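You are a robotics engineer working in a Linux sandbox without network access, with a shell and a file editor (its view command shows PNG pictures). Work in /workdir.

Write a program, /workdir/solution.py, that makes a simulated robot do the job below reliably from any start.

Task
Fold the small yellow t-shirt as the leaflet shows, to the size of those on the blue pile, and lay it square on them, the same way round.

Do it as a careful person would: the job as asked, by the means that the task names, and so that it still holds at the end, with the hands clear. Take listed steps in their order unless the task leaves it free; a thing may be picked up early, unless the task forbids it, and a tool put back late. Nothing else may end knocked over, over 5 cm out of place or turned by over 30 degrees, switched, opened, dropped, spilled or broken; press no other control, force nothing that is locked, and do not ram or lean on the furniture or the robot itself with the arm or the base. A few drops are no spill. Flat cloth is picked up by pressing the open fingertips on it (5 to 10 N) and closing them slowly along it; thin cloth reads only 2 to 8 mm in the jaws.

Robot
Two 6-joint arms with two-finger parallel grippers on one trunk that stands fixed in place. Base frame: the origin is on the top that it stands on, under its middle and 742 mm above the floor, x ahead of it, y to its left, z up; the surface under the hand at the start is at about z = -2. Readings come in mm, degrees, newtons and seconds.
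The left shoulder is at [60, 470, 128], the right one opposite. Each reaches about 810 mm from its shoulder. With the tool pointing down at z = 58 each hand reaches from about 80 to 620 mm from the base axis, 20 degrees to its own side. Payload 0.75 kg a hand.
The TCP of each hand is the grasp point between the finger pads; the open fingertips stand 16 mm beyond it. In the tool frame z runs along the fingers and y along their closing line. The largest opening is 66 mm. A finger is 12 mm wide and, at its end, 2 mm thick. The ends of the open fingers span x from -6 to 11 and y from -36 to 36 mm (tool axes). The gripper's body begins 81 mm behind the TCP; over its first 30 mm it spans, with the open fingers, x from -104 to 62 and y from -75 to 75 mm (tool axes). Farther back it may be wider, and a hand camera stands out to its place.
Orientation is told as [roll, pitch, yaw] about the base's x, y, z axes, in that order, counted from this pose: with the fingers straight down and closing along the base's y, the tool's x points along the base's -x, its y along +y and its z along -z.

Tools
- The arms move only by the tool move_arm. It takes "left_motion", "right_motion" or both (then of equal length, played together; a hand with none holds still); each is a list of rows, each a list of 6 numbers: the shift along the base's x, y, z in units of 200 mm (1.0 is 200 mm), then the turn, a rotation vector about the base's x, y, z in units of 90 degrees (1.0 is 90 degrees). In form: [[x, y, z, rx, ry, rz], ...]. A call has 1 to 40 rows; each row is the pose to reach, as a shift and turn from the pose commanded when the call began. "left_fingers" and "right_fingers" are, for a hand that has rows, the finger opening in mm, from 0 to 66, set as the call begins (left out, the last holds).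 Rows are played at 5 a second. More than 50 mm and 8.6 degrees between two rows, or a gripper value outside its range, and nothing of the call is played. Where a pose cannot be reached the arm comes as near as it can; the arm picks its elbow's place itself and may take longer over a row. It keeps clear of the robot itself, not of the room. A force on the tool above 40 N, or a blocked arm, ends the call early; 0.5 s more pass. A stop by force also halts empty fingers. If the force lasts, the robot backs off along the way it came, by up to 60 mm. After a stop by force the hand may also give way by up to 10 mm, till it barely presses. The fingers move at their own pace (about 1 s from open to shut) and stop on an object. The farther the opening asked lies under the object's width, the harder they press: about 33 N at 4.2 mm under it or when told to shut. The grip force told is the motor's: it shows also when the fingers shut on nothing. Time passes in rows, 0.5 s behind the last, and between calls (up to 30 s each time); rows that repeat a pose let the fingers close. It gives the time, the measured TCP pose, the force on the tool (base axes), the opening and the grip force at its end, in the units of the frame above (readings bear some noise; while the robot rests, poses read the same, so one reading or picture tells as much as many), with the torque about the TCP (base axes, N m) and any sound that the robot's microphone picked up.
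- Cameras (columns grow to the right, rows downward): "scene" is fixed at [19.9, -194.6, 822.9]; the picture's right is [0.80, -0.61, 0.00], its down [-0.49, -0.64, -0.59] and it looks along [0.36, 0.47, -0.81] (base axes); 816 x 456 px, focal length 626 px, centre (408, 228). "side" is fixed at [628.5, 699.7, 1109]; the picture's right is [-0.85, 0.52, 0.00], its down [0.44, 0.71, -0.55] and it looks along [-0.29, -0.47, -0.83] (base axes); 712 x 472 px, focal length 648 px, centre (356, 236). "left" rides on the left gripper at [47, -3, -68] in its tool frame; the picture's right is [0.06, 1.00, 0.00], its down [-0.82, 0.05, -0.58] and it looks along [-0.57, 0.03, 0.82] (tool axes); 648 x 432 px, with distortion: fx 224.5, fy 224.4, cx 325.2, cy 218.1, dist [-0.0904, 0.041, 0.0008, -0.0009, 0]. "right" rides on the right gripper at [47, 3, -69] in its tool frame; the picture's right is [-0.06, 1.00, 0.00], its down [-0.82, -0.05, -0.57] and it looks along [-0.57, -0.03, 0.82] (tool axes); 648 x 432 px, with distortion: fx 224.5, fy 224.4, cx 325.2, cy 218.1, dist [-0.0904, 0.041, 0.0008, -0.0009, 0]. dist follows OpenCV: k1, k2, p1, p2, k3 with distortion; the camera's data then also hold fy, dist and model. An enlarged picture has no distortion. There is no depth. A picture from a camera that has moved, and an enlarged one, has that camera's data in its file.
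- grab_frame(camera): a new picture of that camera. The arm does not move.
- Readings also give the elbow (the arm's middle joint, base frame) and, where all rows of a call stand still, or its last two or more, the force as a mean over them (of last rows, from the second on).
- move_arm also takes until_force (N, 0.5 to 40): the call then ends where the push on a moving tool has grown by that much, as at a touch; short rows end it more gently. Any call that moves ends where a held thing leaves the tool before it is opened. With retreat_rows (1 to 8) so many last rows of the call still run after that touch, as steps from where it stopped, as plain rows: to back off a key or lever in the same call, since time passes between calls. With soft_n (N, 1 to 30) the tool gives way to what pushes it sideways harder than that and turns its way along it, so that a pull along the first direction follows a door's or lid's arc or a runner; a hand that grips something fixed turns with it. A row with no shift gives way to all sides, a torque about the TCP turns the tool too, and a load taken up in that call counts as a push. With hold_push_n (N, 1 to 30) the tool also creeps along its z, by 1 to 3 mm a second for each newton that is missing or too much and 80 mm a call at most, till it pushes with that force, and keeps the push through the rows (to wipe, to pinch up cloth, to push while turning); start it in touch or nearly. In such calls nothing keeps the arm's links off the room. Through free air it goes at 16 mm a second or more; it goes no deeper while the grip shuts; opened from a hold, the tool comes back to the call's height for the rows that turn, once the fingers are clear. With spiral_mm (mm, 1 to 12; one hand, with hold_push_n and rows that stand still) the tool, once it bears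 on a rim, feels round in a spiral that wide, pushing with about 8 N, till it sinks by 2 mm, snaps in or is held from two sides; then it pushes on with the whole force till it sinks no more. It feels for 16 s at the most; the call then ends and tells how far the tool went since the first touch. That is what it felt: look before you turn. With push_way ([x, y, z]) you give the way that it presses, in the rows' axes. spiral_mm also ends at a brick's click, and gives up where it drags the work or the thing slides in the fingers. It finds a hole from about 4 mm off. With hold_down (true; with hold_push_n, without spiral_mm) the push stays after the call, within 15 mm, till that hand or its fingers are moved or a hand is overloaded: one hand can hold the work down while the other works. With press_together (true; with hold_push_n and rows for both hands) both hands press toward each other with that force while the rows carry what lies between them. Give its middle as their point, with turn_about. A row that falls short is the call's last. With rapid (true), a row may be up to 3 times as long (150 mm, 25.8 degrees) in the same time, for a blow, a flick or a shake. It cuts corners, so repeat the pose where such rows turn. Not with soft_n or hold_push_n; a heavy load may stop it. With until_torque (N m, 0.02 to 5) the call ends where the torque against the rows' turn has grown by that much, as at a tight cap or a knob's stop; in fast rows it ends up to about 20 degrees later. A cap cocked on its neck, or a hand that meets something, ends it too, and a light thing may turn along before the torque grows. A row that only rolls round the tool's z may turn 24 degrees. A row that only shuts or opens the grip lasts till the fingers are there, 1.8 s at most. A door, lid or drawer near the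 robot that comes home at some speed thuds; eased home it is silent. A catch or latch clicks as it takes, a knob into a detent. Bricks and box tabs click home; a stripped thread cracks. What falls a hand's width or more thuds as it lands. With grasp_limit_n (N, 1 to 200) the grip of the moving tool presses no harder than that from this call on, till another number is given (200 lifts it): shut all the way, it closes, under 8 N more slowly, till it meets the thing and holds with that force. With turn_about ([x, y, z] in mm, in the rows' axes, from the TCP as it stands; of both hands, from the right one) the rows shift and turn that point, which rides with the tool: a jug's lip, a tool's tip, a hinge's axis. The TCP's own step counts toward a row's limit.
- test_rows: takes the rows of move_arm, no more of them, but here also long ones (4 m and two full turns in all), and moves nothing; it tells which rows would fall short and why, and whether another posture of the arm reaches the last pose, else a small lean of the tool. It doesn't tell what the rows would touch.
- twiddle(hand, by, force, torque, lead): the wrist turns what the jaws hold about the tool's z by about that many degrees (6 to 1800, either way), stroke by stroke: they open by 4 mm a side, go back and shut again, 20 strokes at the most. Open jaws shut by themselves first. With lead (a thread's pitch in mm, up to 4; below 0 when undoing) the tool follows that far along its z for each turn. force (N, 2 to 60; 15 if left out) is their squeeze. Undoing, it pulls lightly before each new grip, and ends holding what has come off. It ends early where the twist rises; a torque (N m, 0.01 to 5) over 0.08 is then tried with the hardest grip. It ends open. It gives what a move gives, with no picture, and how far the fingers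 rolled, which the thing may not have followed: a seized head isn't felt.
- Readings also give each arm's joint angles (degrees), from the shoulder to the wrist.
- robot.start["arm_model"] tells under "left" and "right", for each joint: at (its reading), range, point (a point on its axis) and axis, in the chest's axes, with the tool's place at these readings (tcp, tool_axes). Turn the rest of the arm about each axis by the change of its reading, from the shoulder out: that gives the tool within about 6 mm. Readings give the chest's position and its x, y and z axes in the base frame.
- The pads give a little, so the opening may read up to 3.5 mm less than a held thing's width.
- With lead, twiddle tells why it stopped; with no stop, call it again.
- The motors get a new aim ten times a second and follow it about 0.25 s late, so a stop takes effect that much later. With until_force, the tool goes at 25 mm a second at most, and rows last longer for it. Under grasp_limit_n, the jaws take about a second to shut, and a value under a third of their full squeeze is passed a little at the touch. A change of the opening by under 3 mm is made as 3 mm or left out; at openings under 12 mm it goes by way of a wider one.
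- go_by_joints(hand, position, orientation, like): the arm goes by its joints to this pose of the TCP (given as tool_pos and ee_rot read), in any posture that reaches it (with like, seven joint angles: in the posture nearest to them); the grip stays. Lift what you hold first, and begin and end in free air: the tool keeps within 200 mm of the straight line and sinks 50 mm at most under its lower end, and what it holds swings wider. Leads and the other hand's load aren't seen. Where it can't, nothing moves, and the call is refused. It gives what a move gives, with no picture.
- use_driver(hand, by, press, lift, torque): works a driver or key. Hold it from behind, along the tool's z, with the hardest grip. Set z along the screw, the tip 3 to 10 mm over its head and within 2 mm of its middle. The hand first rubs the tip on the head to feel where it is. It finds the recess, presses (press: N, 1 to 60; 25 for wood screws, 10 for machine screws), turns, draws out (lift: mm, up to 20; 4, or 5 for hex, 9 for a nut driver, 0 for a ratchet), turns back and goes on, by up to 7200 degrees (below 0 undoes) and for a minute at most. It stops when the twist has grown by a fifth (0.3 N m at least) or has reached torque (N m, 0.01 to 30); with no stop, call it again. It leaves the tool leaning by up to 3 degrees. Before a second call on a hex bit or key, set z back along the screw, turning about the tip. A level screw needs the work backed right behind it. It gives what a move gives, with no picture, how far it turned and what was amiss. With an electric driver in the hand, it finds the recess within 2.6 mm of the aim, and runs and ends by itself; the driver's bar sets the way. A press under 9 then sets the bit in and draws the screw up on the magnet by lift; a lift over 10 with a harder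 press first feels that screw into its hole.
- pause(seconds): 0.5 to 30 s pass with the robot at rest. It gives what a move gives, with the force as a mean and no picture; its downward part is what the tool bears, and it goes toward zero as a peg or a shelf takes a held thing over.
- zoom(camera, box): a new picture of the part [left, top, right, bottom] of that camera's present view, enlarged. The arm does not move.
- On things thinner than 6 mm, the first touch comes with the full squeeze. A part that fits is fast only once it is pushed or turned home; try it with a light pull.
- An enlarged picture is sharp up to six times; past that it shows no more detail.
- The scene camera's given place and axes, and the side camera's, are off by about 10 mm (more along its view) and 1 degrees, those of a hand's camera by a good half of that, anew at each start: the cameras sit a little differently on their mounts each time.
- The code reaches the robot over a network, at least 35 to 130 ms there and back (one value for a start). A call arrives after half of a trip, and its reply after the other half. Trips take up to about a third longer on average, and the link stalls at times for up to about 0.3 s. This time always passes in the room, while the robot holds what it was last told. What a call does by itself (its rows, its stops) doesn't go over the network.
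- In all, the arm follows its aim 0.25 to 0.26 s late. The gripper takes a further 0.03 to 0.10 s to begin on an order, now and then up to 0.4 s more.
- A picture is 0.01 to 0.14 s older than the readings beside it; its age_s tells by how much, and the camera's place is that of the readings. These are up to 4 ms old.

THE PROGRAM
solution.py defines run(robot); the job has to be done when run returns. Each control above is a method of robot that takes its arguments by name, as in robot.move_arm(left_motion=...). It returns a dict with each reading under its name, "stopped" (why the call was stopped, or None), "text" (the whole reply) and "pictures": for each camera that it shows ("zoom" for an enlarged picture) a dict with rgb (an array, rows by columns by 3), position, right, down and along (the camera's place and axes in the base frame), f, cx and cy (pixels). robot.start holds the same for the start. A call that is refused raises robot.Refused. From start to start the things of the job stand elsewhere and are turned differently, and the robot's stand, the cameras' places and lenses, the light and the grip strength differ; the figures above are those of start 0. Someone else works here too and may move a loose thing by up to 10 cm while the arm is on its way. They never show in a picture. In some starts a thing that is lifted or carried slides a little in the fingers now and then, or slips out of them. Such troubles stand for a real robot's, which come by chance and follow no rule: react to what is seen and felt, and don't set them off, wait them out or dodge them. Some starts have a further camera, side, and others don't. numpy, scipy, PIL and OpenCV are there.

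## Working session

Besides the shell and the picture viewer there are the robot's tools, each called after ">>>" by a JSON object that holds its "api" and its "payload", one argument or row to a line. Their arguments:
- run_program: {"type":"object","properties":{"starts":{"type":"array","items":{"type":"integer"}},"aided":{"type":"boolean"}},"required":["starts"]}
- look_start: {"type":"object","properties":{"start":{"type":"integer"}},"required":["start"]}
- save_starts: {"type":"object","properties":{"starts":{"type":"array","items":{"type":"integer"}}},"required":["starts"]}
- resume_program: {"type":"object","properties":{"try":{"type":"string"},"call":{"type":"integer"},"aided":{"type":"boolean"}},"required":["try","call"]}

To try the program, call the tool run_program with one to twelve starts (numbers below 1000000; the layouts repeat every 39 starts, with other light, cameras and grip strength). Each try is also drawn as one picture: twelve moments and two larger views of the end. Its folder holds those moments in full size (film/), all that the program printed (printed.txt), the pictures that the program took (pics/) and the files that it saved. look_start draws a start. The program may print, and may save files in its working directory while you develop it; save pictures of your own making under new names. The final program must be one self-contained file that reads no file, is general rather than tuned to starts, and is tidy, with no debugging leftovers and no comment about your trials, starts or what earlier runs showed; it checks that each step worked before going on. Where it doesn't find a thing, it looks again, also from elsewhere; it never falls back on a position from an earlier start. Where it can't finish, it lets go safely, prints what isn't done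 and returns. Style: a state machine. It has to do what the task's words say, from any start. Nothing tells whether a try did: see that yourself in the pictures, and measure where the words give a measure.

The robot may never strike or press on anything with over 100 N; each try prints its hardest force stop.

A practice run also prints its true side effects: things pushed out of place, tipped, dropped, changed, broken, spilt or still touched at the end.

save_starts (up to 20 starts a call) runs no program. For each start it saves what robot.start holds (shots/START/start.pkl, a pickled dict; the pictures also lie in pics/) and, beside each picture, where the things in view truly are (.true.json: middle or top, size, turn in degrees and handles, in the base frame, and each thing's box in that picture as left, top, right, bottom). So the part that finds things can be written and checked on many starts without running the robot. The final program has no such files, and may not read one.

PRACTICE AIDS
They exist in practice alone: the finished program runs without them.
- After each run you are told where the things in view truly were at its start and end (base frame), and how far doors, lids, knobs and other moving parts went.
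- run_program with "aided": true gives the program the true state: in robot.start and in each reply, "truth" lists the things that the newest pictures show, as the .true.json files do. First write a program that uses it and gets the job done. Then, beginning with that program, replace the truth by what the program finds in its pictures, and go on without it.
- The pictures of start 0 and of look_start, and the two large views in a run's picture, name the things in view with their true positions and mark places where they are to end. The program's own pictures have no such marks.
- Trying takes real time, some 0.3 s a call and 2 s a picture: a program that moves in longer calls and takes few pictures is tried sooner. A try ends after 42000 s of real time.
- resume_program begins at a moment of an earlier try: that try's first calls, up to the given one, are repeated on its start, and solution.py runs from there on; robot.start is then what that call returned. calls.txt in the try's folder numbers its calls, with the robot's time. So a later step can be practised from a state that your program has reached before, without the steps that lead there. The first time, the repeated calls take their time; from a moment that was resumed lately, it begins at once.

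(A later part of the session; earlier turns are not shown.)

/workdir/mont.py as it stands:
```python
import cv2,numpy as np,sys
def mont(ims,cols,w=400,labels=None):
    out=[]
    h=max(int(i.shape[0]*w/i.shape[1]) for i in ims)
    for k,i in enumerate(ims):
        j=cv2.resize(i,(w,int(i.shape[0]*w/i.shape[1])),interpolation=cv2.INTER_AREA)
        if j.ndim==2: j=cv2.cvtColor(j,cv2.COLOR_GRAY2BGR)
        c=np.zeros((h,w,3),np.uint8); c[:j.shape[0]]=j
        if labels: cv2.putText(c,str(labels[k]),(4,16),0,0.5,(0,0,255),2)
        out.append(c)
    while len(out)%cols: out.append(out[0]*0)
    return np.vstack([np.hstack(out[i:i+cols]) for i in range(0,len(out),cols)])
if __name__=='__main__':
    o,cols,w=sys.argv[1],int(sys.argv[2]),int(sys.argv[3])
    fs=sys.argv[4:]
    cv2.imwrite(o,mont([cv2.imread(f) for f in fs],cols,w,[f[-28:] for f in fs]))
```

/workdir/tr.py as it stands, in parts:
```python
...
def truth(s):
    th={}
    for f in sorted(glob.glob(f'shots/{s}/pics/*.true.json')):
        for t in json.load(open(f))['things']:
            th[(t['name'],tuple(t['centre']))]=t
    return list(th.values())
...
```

View /workdir/v/b.png

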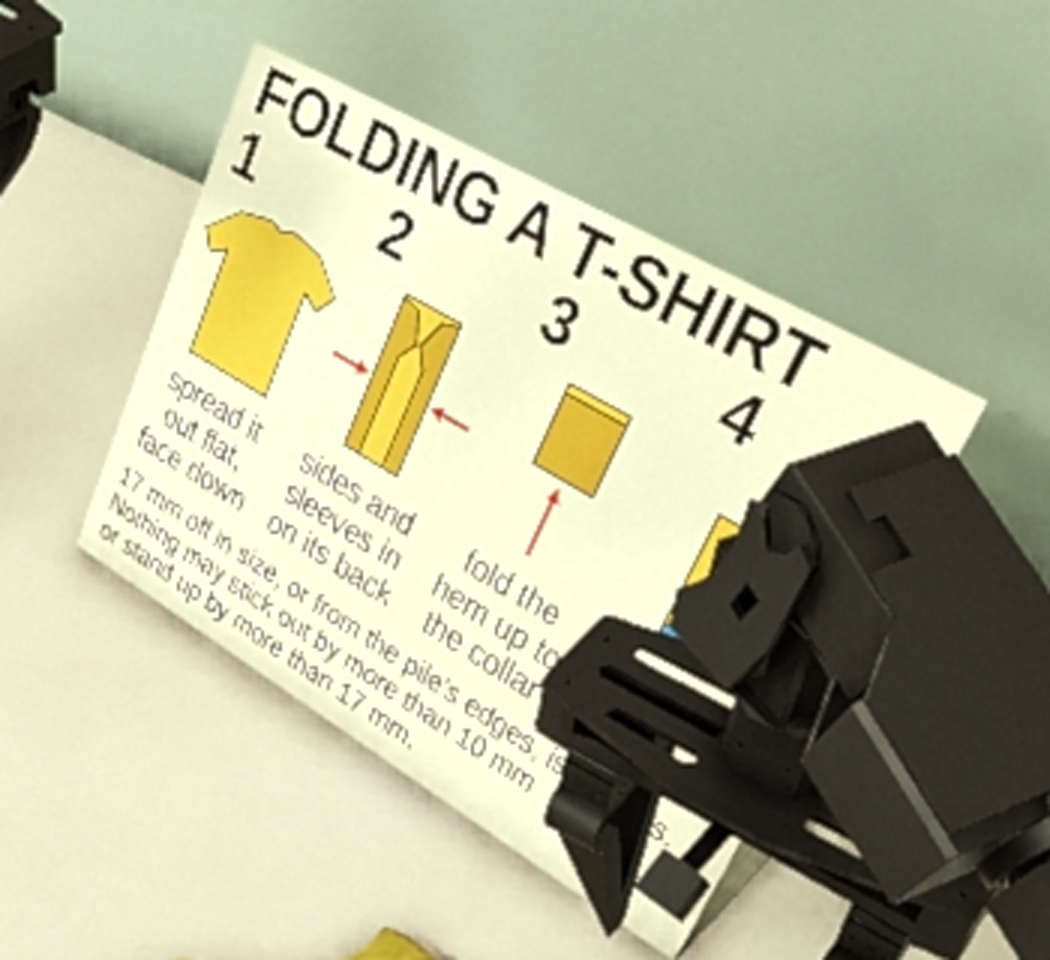

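```bash
cd /workdir; cat > geo.py <<'E'
import cv2,numpy as np,pickle,json
def project(p,P):
    d=np.asarray(P,float)-np.asarray(p['position'])
    z=d@np.asarray(p['along']); z=np.where(z>1,z,np.nan)
    x=d@np.asarray(p['right'])/z; y=d@np.asarray(p['down'])/z
    if p.get('dist') is not None:
        k1,k2,p1,p2,k3=p['dist']; r=x*x+y*y; g=1+k1*r+k2*r*r+k3*r**3
        x,y=x*g+2*p1*x*y+p2*(r+2*x*x),y*g+p1*(r+2*y*y)+2*p2*x*y
    return np.stack([p['cx']+p['f']*x,p['cy']+p.get('fy',p['f'])*y],-1)
def ortho(p,z=0,xr=(-500,900),yr=(-800,1100),res=3):
    xs=np.arange(xr[1],xr[0],-res); ys=np.arange(yr[1],yr[0],-res)
    X,Y=np.meshgrid(xs,ys,indexing='ij')
    uv=np.nan_to_num(project(p,np.stack([X,Y,X*0+z],-1)),nan=-9).clip(-9,9999).astype(np.float32)
    return cv2.remap(np.ascontiguousarray(p['rgb'][...,::-1]),uv[...,0],uv[...,1],cv2.INTER_LINEAR)
def loadpic(f):
    p=json.load(open(f[:-4]+'.json')); p['rgb']=cv2.imread(f)[...,::-1].copy()
    for k in('position','right','down','along'): p[k]=np.array(p[k])
    return p
E
python3 -c "
from geo import *; from mont import mont; from tr import truth
ims=[];S=[0,2,5,6,7,9,16,34,29,37,24,27]
for s in S:
    d=pickle.load(open(f'shots/{s}/start.pkl','rb'))
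    a=ortho(d['pictures']['scene']); b=ortho(d['pictures']['side'])
    im=np.maximum(a,b)
    for x in range(-400,900,200): cv2.line(im,(0,(900-x)//3),(999,(900-x)//3),(0,0,255) if x==0 else (120,120,0),1)
    for y in range(-600,1100,200): cv2.line(im,((1100-y)//3,0),((1100-y)//3,999),(0,0,255) if y==0 else (120,120,0),1)
    for t in truth(s):
        if 'yaw' in t:
            b=cv2.boxPoints((t['centre'][:2],t['size'][:2],t['yaw'])); cv2.polylines(im,[np.int32([[(1100-y)/3,(900-x)/3] for x,y in b])],True,(255,0,255),1)
    ims.append(im)
cv2.imwrite('v/a.jpg',mont(ims,3,634,S))
"
```

```text
(no output)
```

View /workdir/v/a.jpg

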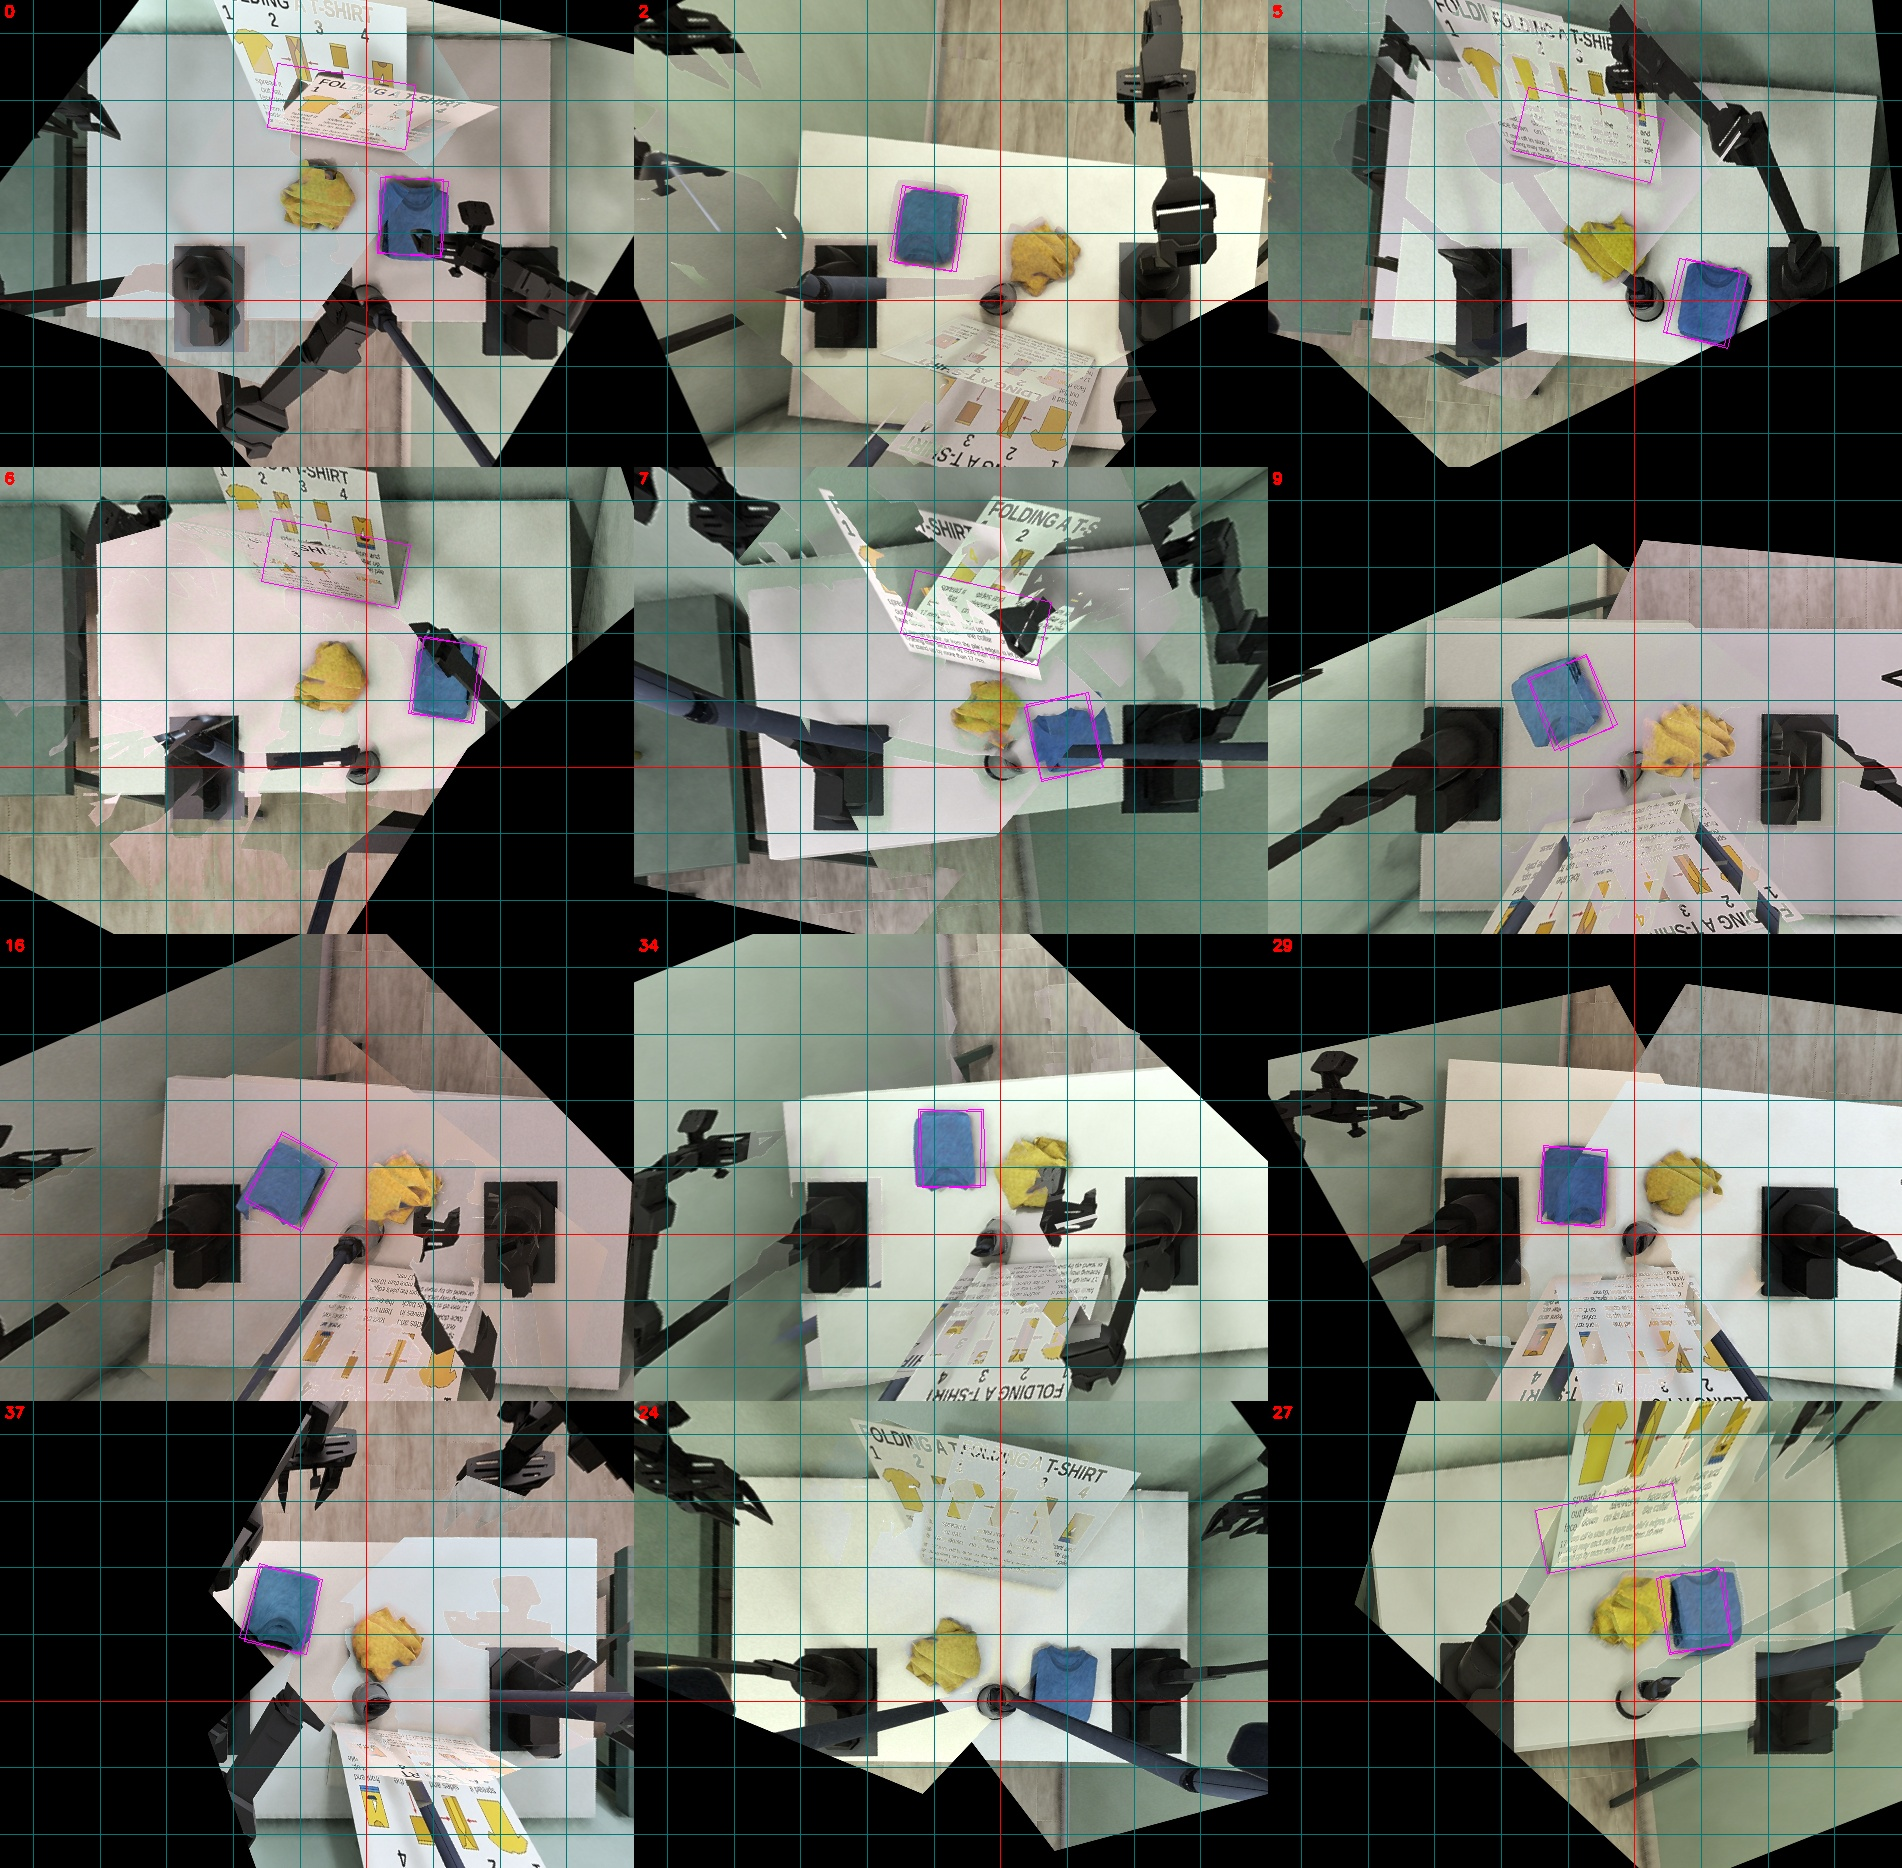

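```bash
cd /workdir; cat > solution.py <<'E'
import numpy as np, time, os, sys
from scipy.spatial.transform import Rotation as Rot
R0=np.diag([-1.,1,-1])
def rot(e): return Rot.from_euler('xyz',e,degrees=True).as_matrix()@R0
def run(robot):
    print(os.getcwd(), os.listdir('.'), [m for m in dir(robot) if not m.startswith('_')])
    s=robot.start
    cmd={h:[np.array(s[h+'_tool_pos']),rot(s[h+'_ee_rot'])] for h in('left','right')}
    def mv(h,p,e=None,f=None,step=40,**kw):
        p0,r0=cmd[h]; r=r0 if e is None else rot(e); p=np.array(p,float)
        rv=Rot.from_matrix(r@r0.T).as_rotvec(degrees=True)
        n=int(max(1,np.ceil(np.linalg.norm(p-p0)/step),np.ceil(np.linalg.norm(rv)/8)))
        rows=[list((p-p0)*k/n/200)+list(rv*k/n/90) for k in range(1,n+1)]
        a={h+'_motion':rows}
        if f is not None: a[h+'_fingers']=f
        t=time.time(); o=robot.move_arm(**a,**kw)
        cmd[h]=[p,r]
        print('--- real',round(time.time()-t,1),p,e,list(o['pictures']));print(o['text'])
        return o
    def pic(*cs):
        for c in cs:
            t=time.time(); o=robot.grab_frame(camera=c); print('pic',c,round(time.time()-t,1),o.get('time'),[k for k in o]); 
        print([t for t in o.get('truth',[]) if 'yellow' in t['name']])
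    mv('right',[250,-300,300])
    pic('scene','side')
    mv('left',[340,150,250],[0,20,0]); pic('left')
    mv('left',[255,235,60],[0,0,0]); pic('left')
    mv('left',[255,235,20],step=10)
    mv('left',[255,235,20],hold_push_n=7)
    pic('left')
    mv('left',[255,235,20],f=0,hold_push_n=7)
    pic('left')
    mv('left',[255,200,450]); pic('left','scene','side')
E
```

```text
(no output)
```

>>> {"api": "run_program", "payload": {
  "starts": [0],
  "aided": true
}}

```text
start 0: the program ran to its end; ended at 18 s after 16 calls; force stops 0; side effects: kid tee is still touched; picture: runs/003_start0/film.png
truly, at the start (base frame, mm): small yellow t-shirt middle [314.0, 142.0, 20.0], its own corners (two of the hem, then the upper outer ends) [[269.0, 109.0, 1.0], [317.0, 149.0, 0.0], [359.0, 88.0, -1.0], [247.0, 245.0, -1.0]], the middle of its top edge [351.0, 186.0, 0.0], 22% lying open; folded blue t-shirt middle [251.0, -131.0, 29.0], turned -92.0 degrees; folded blue t-shirt middle [249.0, -141.0, 8.0], turned -95.0 degrees; leaflet middle [580.0, 76.0, 131.0], turned -99.0 degrees
truly, at the end (base frame, mm): small yellow t-shirt middle [274.0, 198.0, 237.0], its own corners (two of the hem, then the upper outer ends) [[238.0, 204.0, 221.0], [273.0, 222.0, 141.0], [277.0, 146.0, 52.0], [178.0, 159.0, 219.0]], the middle of its top edge [292.0, 285.0, 134.0], 13% lying open; folded blue t-shirt middle [251.0, -131.0, 29.0], turned -92.0 degrees; folded blue t-shirt middle [249.0, -141.0, 8.0], turned -95.0 degrees
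03]
left_gripper_width: 3.7
left_finger_force: 13.3
left_joint angles: [50.7, 3.9, 0.0, 128.2, -0.3, 47.1, 51.0]
left_elbow: [109.9, 408.0, 422.9]
right_tool_pos: [253.3, -298.8, 305.7]
right_ee_rot: [-0.1, 0.7, 0.0]
right_ft_force: [1.9, 1.7, 1.3]
right_wrist_torque: [0.03, -0.04, 0.02]
right_gripper_width: 66.0
right_finger_force: 0.1
right_joint angles: [41.3, -17.0, 0.0, 92.9, 0.4, 104.8, 41.3]
right_elbow: [36.9, -490.1, 432.1]
left joints allow a turn about the tool's z of: [220.0, -120.0]
chest position: [-0.1, 0.1, 127.9]
chest axes: [[1.0, 0.0, 0.0001], [0.0, 1.0, 0.0001], [-0.0001, -0.0001, 1.0]]
pic left 2.4 None ['stopped', 'text', 'taken', 'truth', 'pictures']
[{'name': 'small yellow t-shirt', 'centre': [309.0, 155.0, 18.0], 'corners': [[413.0, 194.0, 8.0], [243.0, 263.0, 1.0], [195.0, 127.0, 12.0], [331.0, 61.0, 9.0]], 'top_z': 62.0, 'own_corners': [[263.0, 121.0, -1.0], [315.0, 157.0, 0.0], [356.0, 89.0, -1.0], [257.0, 264.0, 6.0]], 'lies_open': 0.22, 'neck': [352.0, 191.0, 0.0]}]
--- real 33.8 [255. 200. 450.] None []
time: 17.3
left_tool_pos: [254.3, 204.0, 396.1]
left_ee_rot: [0.1, -0.2, 0.0]
left_ft_force: [-1.0, 2.3, -4.5]
left_wrist_torque: [-0.08, 0.01, -0.02]
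left_gripper_width: 3.7
left_finger_force: 12.2
left_joint angles: [53.9, 5.0, 0.0, 49.6, -0.2, 125.5, 53.8]
left_elbow: [109.7, 401.1, 421.9]
left hand out of reach, approached as far as the arm can: row 10 (row 10: joint 5 at its end (1 is at the shoulder); short by 11.0 mm and 0.0 degrees)
right_tool_pos: [253.2, -298.9, 305.8]
right_ee_rot: [-0.1, 0.7, 0.0]
right_ft_force: [3.2, 1.4, 2.1]
right_wrist_torque: [0.04, -0.06, -0.02]
right_gripper_width: 66.0
right_finger_force: 0.0
right_joint angles: [41.3, -17.0, 0.0, 92.9, 0.4, 104.8, 41.3]
right_elbow: [36.9, -490.1, 432.1]
left joints allow a turn about the tool's z of: [220.0, -120.0]
chest position: [-0.1, 0.1, 127.9]
chest axes: [[1.0, 0.0, 0.0], [0.0, 1.0, 0.0], [0.0, 0.0, 1.0]]
pic left 2.9 None ['stopped', 'text', 'taken', 'truth', 'pictures']
pic scene 2.9 None ['stopped', 'text', 'taken', 'truth', 'pictures']
pic side 2.7 None ['stopped', 'text', 'taken', 'truth', 'pictures']
[{'name': 'small yellow t-shirt', 'centre': [274.0, 197.0, 237.0], 'corners': [[366.0, 178.0, 89.0], [300.0, 280.0, 129.0], [179.0, 199.0, 221.0], [224.0, 135.0, 128.0]], 'top_z': 392.0, 'own_corners': [[239.0, 204.0, 222.0], [273.0, 220.0, 141.0], [277.0, 142.0, 52.0], [175.0, 163.0, 220.0]], 'lies_open': 0.13, 'neck': [291.0, 282.0, 133.0]}]
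```

```bash
cd /workdir; ls -R runs/003_start0 | head -60; cat runs/003_start0/calls.txt | cut -c1-200; grep -v "^right_\|^chest\|elbow\|torque" runs/003_start0/printed.txt | cut -c1-250
```

```text
runs/003_start0:
calls.txt
film
film.png
pics
printed.txt
solution.py

runs/003_start0/film:
00_0s.png
01_0s.png
02_2s.png
03_2s.png
04_8s.png
05_8s.png
06_15s.png
07_15s.png
08_18s.png
09_18s.png
10_18s.png
11_18s.png

runs/003_start0/pics:
000_left.json
000_left.png
000_right.json
000_right.png
000_scene.json
000_scene.png
000_side.json
000_side.png
002_scene.json
002_scene.png
003_side.json
003_side.png
005_left.json
005_left.png
007_left.json
007_left.png
011_left.json
011_left.png
014_left.json
014_left.png
016_left.json
016_left.png
017_scene.json
017_scene.png
018_side.json
018_side.png
1 2.2 s move_arm
2 2.3 s grab_frame
3 2.5 s grab_frame
4 4.5 s move_arm
5 4.6 s grab_frame
6 6.5 s move_arm
7 6.6 s grab_frame
8 8.0 s move_arm
9 8.8 s move_arm
10 8.9 s grab_frame
11 14.6 s move_arm
12 14.7 s grab_frame
13 17.3 s move_arm
14 17.4 s grab_frame
15 17.6 s grab_frame
16 17.7 s grab_frame
/workdir/runs/003_start0 ['.link', 'solution.py', 'printed.txt', 'pics'] ['Refused', 'start']
--- real 2.0 [ 250. -300.  300.] None []
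time: 2.2
left_tool_pos: [291.0, 388.4, 355.7]
left_ee_rot: [0.1, 0.4, 0.0]
left_ft_force: [0.3, 0.0, -0.2]
left_gripper_width: 66.0
left_finger_force: 0.0
left_joint angles: [19.4, -16.3, 0.0, 82.2, 0.1, 114.6, 19.4]
right joints allow a turn about the tool's z of: [130.0, -210.0]
pic scene 0.8 None ['stopped', 'text', 'taken', 'truth', 'pictures']
pic side 0.7 None ['stopped', 'text', 'taken', 'truth', 'pictures']
[{'name': 'small yellow t-shirt', 'centre': [314.0, 142.0, 20.0], 'corners': [[411.0, 195.0, 8.0], [235.0, 244.0, 3.0], [209.0, 102.0, 13.0], [337.0, 50.0, 14.0]], 'top_z': 63.0, 'own_corners': [[269.0, 109.0, 1.0], [317.0, 149.0, 0.0], [359.0, 88.0,
--- real 1.7 [340. 150. 250.] [0, 20, 0] []
time: 4.5
left_tool_pos: [341.2, 154.9, 247.9]
left_ee_rot: [0.3, 19.8, 0.2]
left_ft_force: [-4.1, 2.9, -2.3]
left_gripper_width: 66.0
left_finger_force: 0.0
left_joint angles: [42.2, 24.0, 0.0, 54.8, 14.4, 115.6, 46.9]
left joints allow a turn about the tool's z of: [220.0, -120.0]
pic left 0.9 None ['stopped', 'text', 'taken', 'truth', 'pictures']
[{'name': 'small yellow t-shirt', 'centre': [314.0, 142.0, 20.0], 'corners': [[411.0, 195.0, 8.0], [235.0, 244.0, 3.0], [209.0, 102.0, 13.0], [337.0, 50.0, 14.0]], 'top_z': 63.0, 'own_corners': [[269.0, 109.0, 1.0], [317.0, 149.0, 0.0], [359.0, 88.0,
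--- real 4.0 [255. 235.  60.] [0, 0, 0] []
time: 6.5
left_tool_pos: [253.1, 237.3, 55.0]
left_ee_rot: [1.1, 0.9, 0.2]
left_ft_force: [2.0, -1.5, -0.8]
left_gripper_width: 66.0
left_finger_force: 0.1
left_joint angles: [50.3, 0.5, 0.0, 124.7, 0.0, 56.2, 50.5]
left joints allow a turn about the tool's z of: [220.0, -120.0]
pic left 2.1 None ['stopped', 'text', 'taken', 'truth', 'pictures']
[{'name': 'small yellow t-shirt', 'centre': [314.0, 142.0, 20.0], 'corners': [[411.0, 195.0, 8.0], [235.0, 244.0, 3.0], [209.0, 102.0, 13.0], [337.0, 50.0, 15.0]], 'top_z': 63.0, 'own_corners': [[269.0, 109.0, 1.0], [317.0, 149.0, 0.0], [359.0, 88.0,
--- real 17.0 [255. 235.  20.] None []
time: 8.0
left_tool_pos: [254.3, 235.2, 25.7]
left_ee_rot: [-0.4, -0.9, 0.1]
left_ft_force: [1.1, 0.8, 8.1]
left_gripper_width: 65.7
left_finger_force: 0.0
left_joint angles: [50.7, 3.4, 0.0, 128.1, -0.6, 47.7, 51.1]
left joints allow a turn about the tool's z of: [220.0, -120.0]
--- real 11.4 [255. 235.  20.] None []
time: 8.8
left_tool_pos: [254.3, 235.2, 25.6]
left_ee_rot: [-0.4, -0.9, 0.1]
left_ft_force: [0.7, 0.6, 7.2]
left_gripper_width: 65.7
left_finger_force: 0.0
left_joint angles: [50.7, 3.4, 0.0, 128.1, -0.6, 47.7, 51.1]
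left joints allow a turn about the tool's z of: [220.0, -120.0]
pic left 2.7 None ['stopped', 'text', 'taken', 'truth', 'pictures']
[{'name': 'small yellow t-shirt', 'centre': [313.0, 142.0, 19.0], 'corners': [[411.0, 195.0, 8.0], [235.0, 243.0, 5.0], [208.0, 101.0, 12.0], [337.0, 50.0, 14.0]], 'top_z': 63.0, 'own_corners': [[269.0, 109.0, 0.0], [317.0, 149.0, 0.0], [359.0, 88.0,
--- real 82.3 [255. 235.  20.] None []
time: 14.6
left_tool_pos: [253.9, 234.2, 22.4]
left_ee_rot: [-0.5, -0.7, 0.1]
left_ft_force: [-1.1, -0.6, 8.5]
left_gripper_width: 3.7
left_finger_force: 13.3
left_joint angles: [50.7, 3.9, 0.0, 128.2, -0.3, 47.1, 51.0]
left joints allow a turn about the tool's z of: [220.0, -120.0]
pic left 2.4 None ['stopped', 'text', 'taken', 'truth', 'pictures']
[{'name': 'small yellow t-shirt', 'centre': [309.0, 155.0, 18.0], 'corners': [[413.0, 194.0, 8.0], [243.0, 263.0, 1.0], [195.0, 127.0, 12.0], [331.0, 61.0, 9.0]], 'top_z': 62.0, 'own_corners': [[263.0, 121.0, -1.0], [315.0, 157.0, 0.0], [356.0, 89.0,
--- real 33.8 [255. 200. 450.] None []
time: 17.3
left_tool_pos: [254.3, 204.0, 396.1]
left_ee_rot: [0.1, -0.2, 0.0]
left_ft_force: [-1.0, 2.3, -4.5]
left_gripper_width: 3.7
left_finger_force: 12.2
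left_joint angles: [53.9, 5.0, 0.0, 49.6, -0.2, 125.5, 53.8]
left hand out of reach, approached as far as the arm can: row 10 (row 10: joint 5 at its end (1 is at the shoulder); short by 11.0 mm and 0.0 degrees)
left joints allow a turn about the tool's z of: [220.0, -120.0]
pic left 2.9 None ['stopped', 'text', 'taken', 'truth', 'pictures']
pic scene 2.9 None ['stopped', 'text', 'taken', 'truth', 'pictures']
pic side 2.7 None ['stopped', 'text', 'taken', 'truth', 'pictures']
[{'name': 'small yellow t-shirt', 'centre': [274.0, 197.0, 237.0], 'corners': [[366.0, 178.0, 89.0], [300.0, 280.0, 129.0], [179.0, 199.0, 221.0], [224.0, 135.0, 128.0]], 'top_z': 392.0, 'own_corners': [[239.0, 204.0, 222.0], [273.0, 220.0, 141.0], [
```

View /workdir/runs/003_start0/film.png

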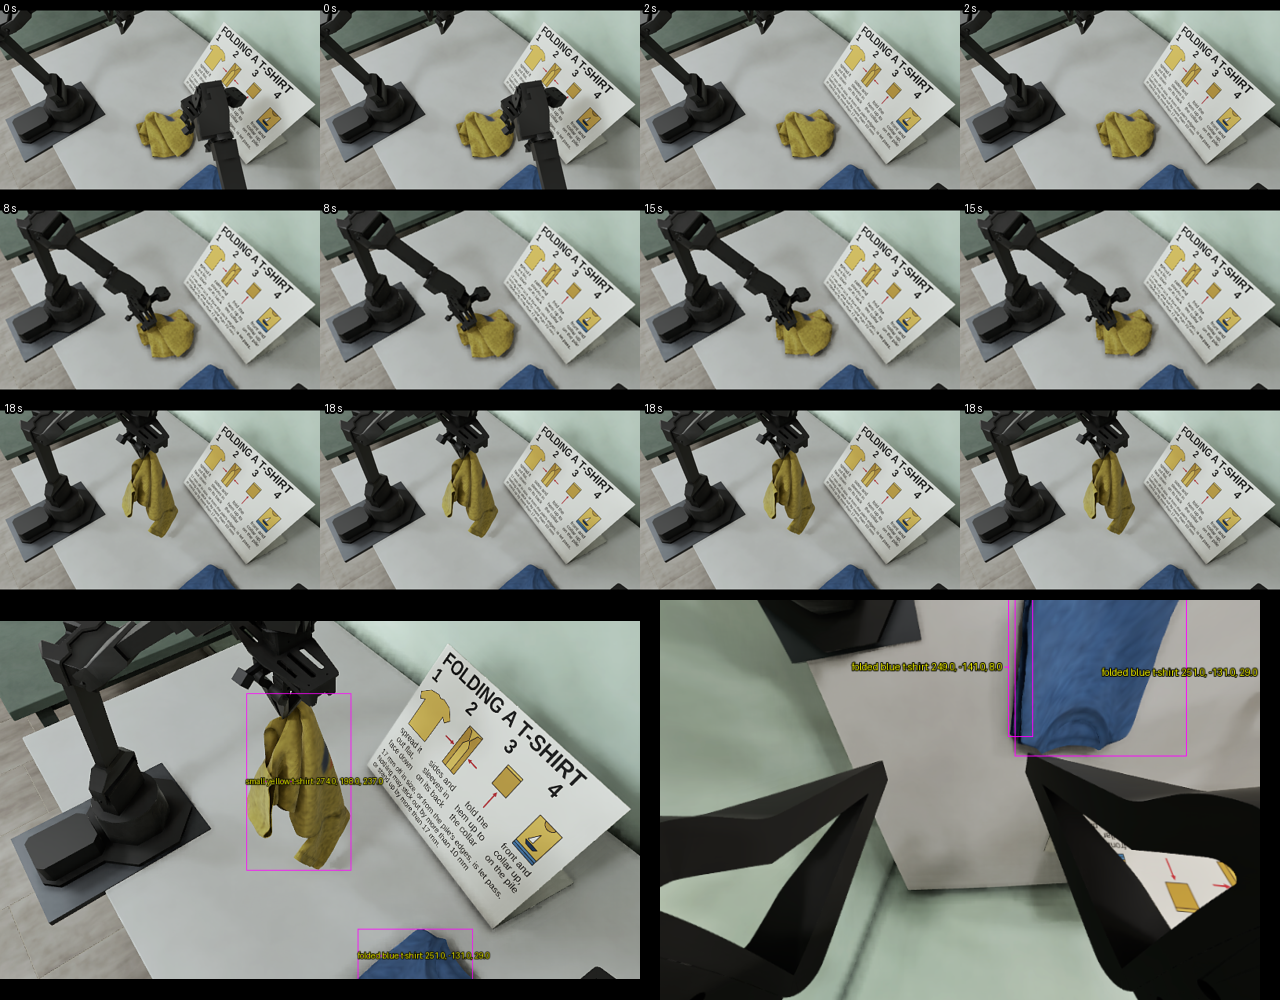

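View /workdir/v/a.jpg

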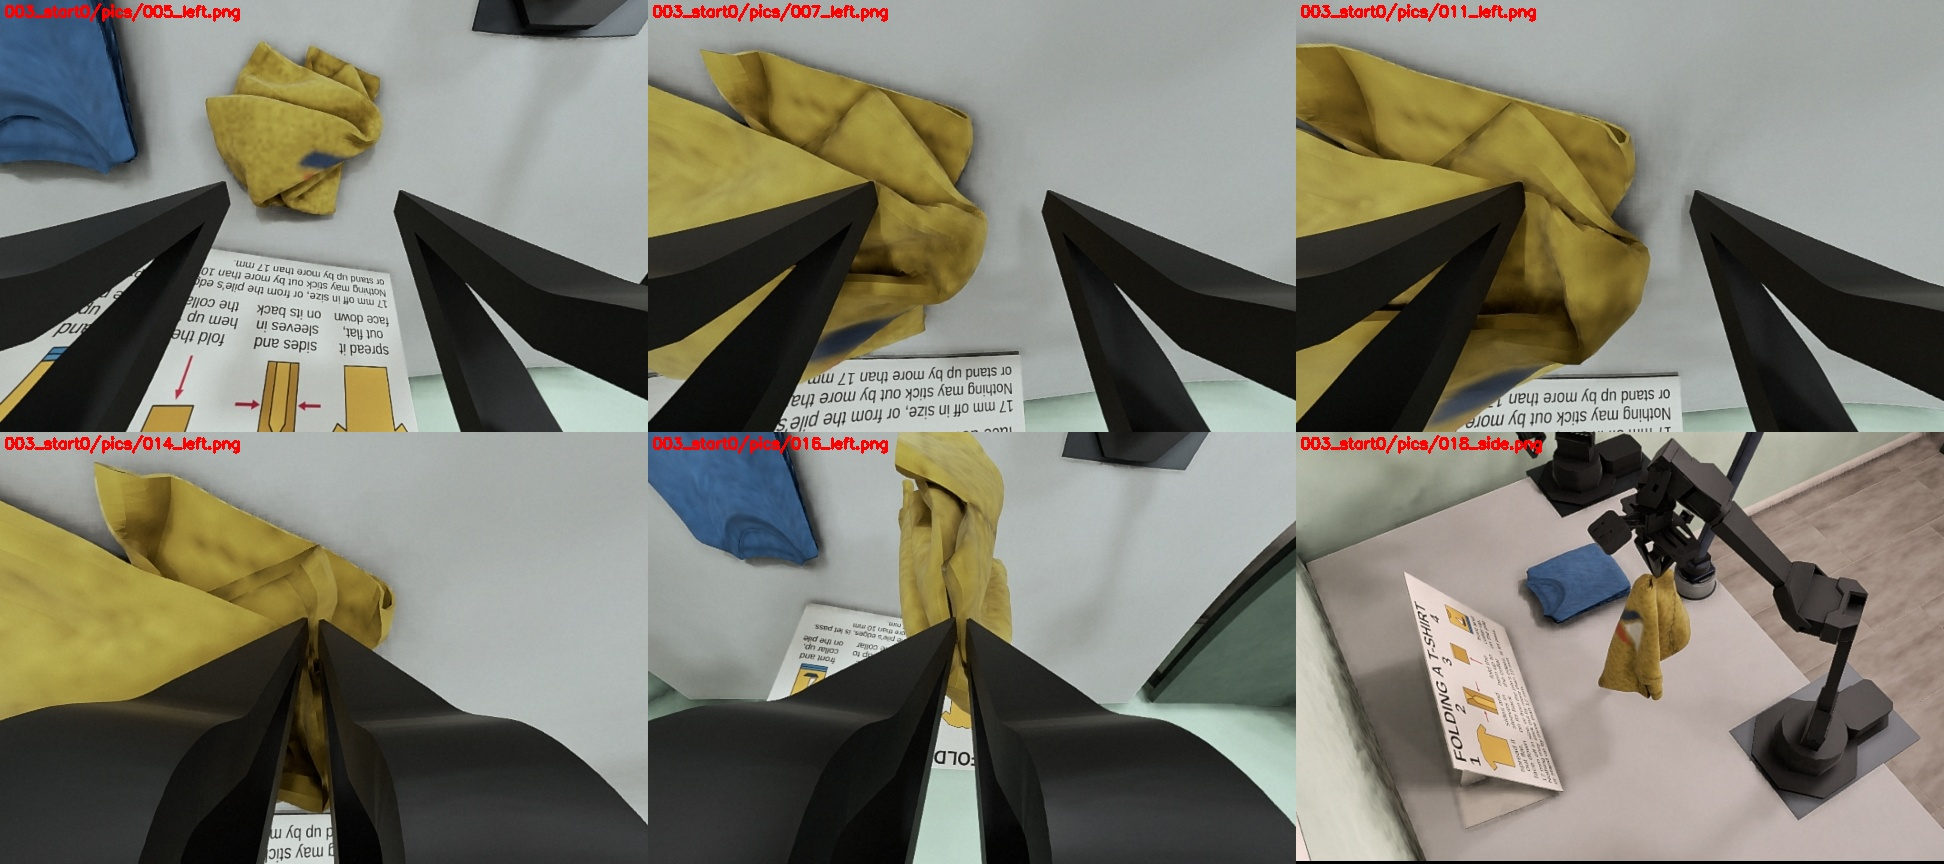

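```bash
cd /workdir; python3 -c "
import pickle,numpy as np
from scipy.spatial.transform import Rotation as Rot
np.set_printoptions(precision=2,suppress=True,linewidth=200)
for s in range(40):
    d=pickle.load(open(f'shots/{s}/start.pkl','rb'))
    h='left';p=d['pictures'][h]; R=Rot.from_euler('xyz',d[h+'_ee_rot'],degrees=True).as_matrix()@np.diag([-1,1,-1])
    print(s,R.T@(p['position']-d[h+'_tool_pos']),R.T@p['along'],R.T@p['right'],p['rgb'].shape[:2],p['f'],p.get('dist'),p.get('model'),d['arm_model']['left']['point'][1],d['chest position'][2])
"; python3 mont.py v/a.jpg 5 384 $(for i in $(seq 0 19); do echo shots/$i/pics/000_right.png; done)
```

```text
0 [ 45.78  -4.06 -68.3 ] [-0.57  0.03  0.82] [0.06 1.   0.  ] (432, 648) 224.5 [-0.09  0.04  0.   -0.    0.  ] radial [60.0, 470.0, 0.0] 127.9
1 [ 46.21  -4.06 -68.27] [-0.58  0.03  0.82] [0.06 1.   0.  ] (432, 648) 224.5 [-0.09  0.04  0.   -0.    0.  ] radial [60.0, 470.0, 0.0] 127.9
2 [ 45.96  -4.08 -68.17] [-0.57  0.03  0.82] [0.06 1.   0.  ] (432, 648) 224.5 [-0.09  0.04  0.   -0.    0.  ] radial [60.0, 470.0, 0.0] 127.9
3 [ 46.1   -4.06 -68.11] [-0.57  0.03  0.82] [0.06 1.   0.  ] (432, 648) 224.5 [-0.09  0.04  0.   -0.    0.  ] radial [60.0, 470.0, 0.0] 128.1
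4 [ 46.29  -3.91 -67.84] [-0.57  0.03  0.82] [0.06 1.   0.  ] (432, 648) 224.5 [-0.09  0.04  0.   -0.    0.  ] radial [60.0, 470.0, 0.0] 128.0
5 [ 46.04  -3.96 -68.16] [-0.58  0.03  0.82] [ 0.06  1.   -0.  ] (432, 648) 224.5 [-0.09  0.04  0.   -0.    0.  ] radial [60.0, 470.0, 0.0] 128.0
6 [ 46.    -4.03 -68.03] [-0.57  0.03  0.82] [0.06 1.   0.  ] (432, 648) 224.5 [-0.09  0.04  0.   -0.    0.  ] radial [60.0, 470.0, 0.0] 127.9
7 [ 46.06  -3.93 -68.1 ] [-0.57  0.04  0.82] [ 0.06  1.   -0.  ] (432, 648) 224.5 [-0.09  0.04  0.   -0.    0.  ] radial [60.0, 470.0, 0.0] 128.0
8 [ 46.28  -4.08 -68.29] [-0.57  0.03  0.82] [0.06 1.   0.  ] (432, 648) 224.5 [-0.09  0.04  0.   -0.    0.  ] radial [60.0, 470.0, 0.0] 127.8
9 [ 45.98  -3.78 -68.39] [-0.58  0.04  0.82] [ 0.06  1.   -0.  ] (432, 648) 224.5 [-0.09  0.04  0.   -0.    0.  ] radial [60.0, 470.0, 0.0] 128.1
10 [ 46.32  -4.34 -68.24] [-0.58  0.03  0.82] [ 0.06  1.   -0.  ] (432, 648) 224.5 [-0.09  0.04  0.   -0.    0.  ] radial [60.0, 470.0, 0.0] 128.0
11 [ 45.99  -3.88 -68.14] [-0.57  0.03  0.82] [ 0.06  1.   -0.  ] (432, 648) 224.5 [-0.09  0.04  0.   -0.    0.  ] radial [60.0, 470.0, 0.0] 128.0
12 [ 46.02  -4.06 -68.14] [-0.57  0.03  0.82] [ 0.06  1.   -0.  ] (432, 648) 224.5 [-0.09  0.04  0.   -0.    0.  ] radial [60.0, 470.0, 0.0] 128.0
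13 [ 46.19  -4.18 -68.3 ] [-0.57  0.03  0.82] [ 0.06  1.   -0.  ] (432, 648) 224.5 [-0.09  0.04  0.   -0.    0.  ] radial [60.0, 470.0, 0.0] 128.1
14 [ 46.6   -3.67 -68.05] [-0.57  0.03  0.82] [0.06 1.   0.  ] (432, 648) 224.5 [-0.09  0.04  0.   -0.    0.  ] radial [60.0, 470.0, 0.0] 127.9
15 [ 46.2   -4.26 -68.21] [-0.57  0.04  0.82] [ 0.06  1.   -0.  ] (432, 648) 224.5 [-0.09  0.04  0.   -0.    0.  ] radial [60.0, 470.0, 0.0] 128.1
16 [ 46.14  -4.02 -68.13] [-0.57  0.03  0.82] [ 0.06  1.   -0.  ] (432, 648) 224.5 [-0.09  0.04  0.   -0.    0.  ] radial [60.0, 470.0, 0.0] 127.8
17 [ 46.27  -4.21 -68.35] [-0.57  0.03  0.82] [0.06 1.   0.  ] (432, 648) 224.5 [-0.09  0.04  0.   -0.    0.  ] radial [60.0, 470.0, 0.0] 127.9
18 [ 46.38  -4.09 -68.22] [-0.57  0.03  0.82] [0.06 1.   0.  ] (432, 648) 224.5 [-0.09  0.04  0.   -0.    0.  ] radial [60.0, 470.0, 0.0] 128.1
19 [ 46.1   -3.77 -68.15] [-0.57  0.03  0.82] [0.06 1.   0.  ] (432, 648) 224.5 [-0.09  0.04  0.   -0.    0.  ] radial [60.0, 470.0, 0.0] 127.9
20 [ 46.17  -3.91 -67.91] [-0.57  0.04  0.82] [ 0.06  1.   -0.  ] (432, 648) 224.5 [-0.09  0.04  0.   -0.    0.  ] radial [60.0, 470.0, 0.0] 128.0
21 [ 46.36  -4.14 -68.18] [-0.57  0.04  0.82] [ 0.06  1.   -0.  ] (432, 648) 224.5 [-0.09  0.04  0.   -0.    0.  ] radial [60.0, 470.0, 0.0] 127.9
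22 [ 46.06  -3.83 -68.1 ] [-0.57  0.03  0.82] [ 0.06  1.   -0.  ] (432, 648) 224.5 [-0.09  0.04  0.   -0.    0.  ] radial [60.0, 470.0, 0.0] 128.0
23 [ 46.31  -4.2  -68.15] [-0.58  0.04  0.82] [ 0.06  1.   -0.  ] (432, 648) 224.5 [-0.09  0.04  0.   -0.    0.  ] radial [60.0, 470.0, 0.0] 128.0
24 [ 46.28  -4.46 -67.99] [-0.58  0.03  0.82] [0.06 1.   0.  ] (432, 648) 224.5 [-0.09  0.04  0.   -0.    0.  ] radial [60.0, 470.0, 0.0] 128.0
25 [ 45.8   -3.92 -68.13] [-0.57  0.04  0.82] [ 0.06  1.   -0.  ] (432, 648) 224.5 [-0.09  0.04  0.   -0.    0.  ] radial [60.0, 470.0, 0.0] 128.1
26 [ 45.46  -4.17 -67.23] [-0.57  0.03  0.82] [ 0.06  1.   -0.  ] (432, 648) 224.5 [-0.09  0.04  0.   -0.    0.  ] radial [60.0, 470.0, 0.0] 128.0
27 [ 46.19  -4.26 -68.35] [-0.58  0.03  0.82] [ 0.06  1.   -0.  ] (432, 648) 224.5 [-0.09  0.04  0.   -0.    0.  ] radial [60.0, 470.0, 0.0] 128.1
28 [ 45.79  -4.08 -68.34] [-0.57  0.03  0.82] [0.06 1.   0.  ] (432, 648) 224.5 [-0.09  0.04  0.   -0.    0.  ] radial [60.0, 470.0, 0.0] 128.2
29 [ 46.21  -4.12 -68.05] [-0.57  0.03  0.82] [ 0.06  1.   -0.  ] (432, 648) 224.5 [-0.09  0.04  0.   -0.    0.  ] radial [60.0, 470.0, 0.0] 127.9
30 [ 46.1   -3.97 -68.05] [-0.57  0.03  0.82] [0.06 1.   0.  ] (432, 648) 224.5 [-0.09  0.04  0.   -0.    0.  ] radial [60.0, 470.0, 0.0] 127.9
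31 [ 46.18  -4.23 -68.01] [-0.57  0.03  0.82] [0.06 1.   0.  ] (432, 648) 224.5 [-0.09  0.04  0.   -0.    0.  ] radial [60.0, 470.0, 0.0] 127.9
32 [ 46.08  -4.02 -68.21] [-0.57  0.03  0.82] [ 0.06  1.   -0.  ] (432, 648) 224.5 [-0.09  0.04  0.   -0.    0.  ] radial [60.0, 470.0, 0.0] 128.1
33 [ 45.92  -3.8  -68.26] [-0.57  0.04  0.82] [ 0.06  1.   -0.  ] (432, 648) 224.5 [-0.09  0.04  0.   -0.    0.  ] radial [60.0, 470.0, 0.0] 128.0
34 [ 46.11  -4.18 -68.16] [-0.57  0.03  0.82] [ 0.06  1.   -0.  ] (432, 648) 224.5 [-0.09  0.04  0.   -0.    0.  ] radial [60.0, 470.0, 0.0] 127.8
35 [ 48.48  -4.3  -66.63] [-0.57  0.03  0.82] [0.06 1.   0.  ] (432, 648) 224.5 [-0.09  0.04  0.   -0.    0.  ] radial [60.0, 470.0, 0.0] 127.9
36 [ 45.98  -4.12 -68.11] [-0.57  0.03  0.82] [ 0.06  1.   -0.  ] (432, 648) 224.5 [-0.09  0.04  0.   -0.    0.  ] radial [60.0, 470.0, 0.0] 127.8
37 [ 46.    -4.06 -68.26] [-0.58  0.03  0.82] [0.06 1.   0.  ] (432, 648) 224.5 [-0.09  0.04  0.   -0.    0.  ] radial [60.0, 470.0, 0.0] 128.0
38 [ 46.34  -4.01 -67.88] [-0.57  0.04  0.82] [ 0.06  1.   -0.  ] (432, 648) 224.5 [-0.09  0.04  0.   -0.    0.  ] radial [60.0, 470.0, 0.0] 127.9
39 [ 46.48  -4.16 -68.09] [-0.57  0.03  0.82] [0.06 1.   0.  ] (432, 648) 224.5 [-0.09  0.04  0.   -0.    0.  ] radial [60.0, 470.0, 0.0] 127.9
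```

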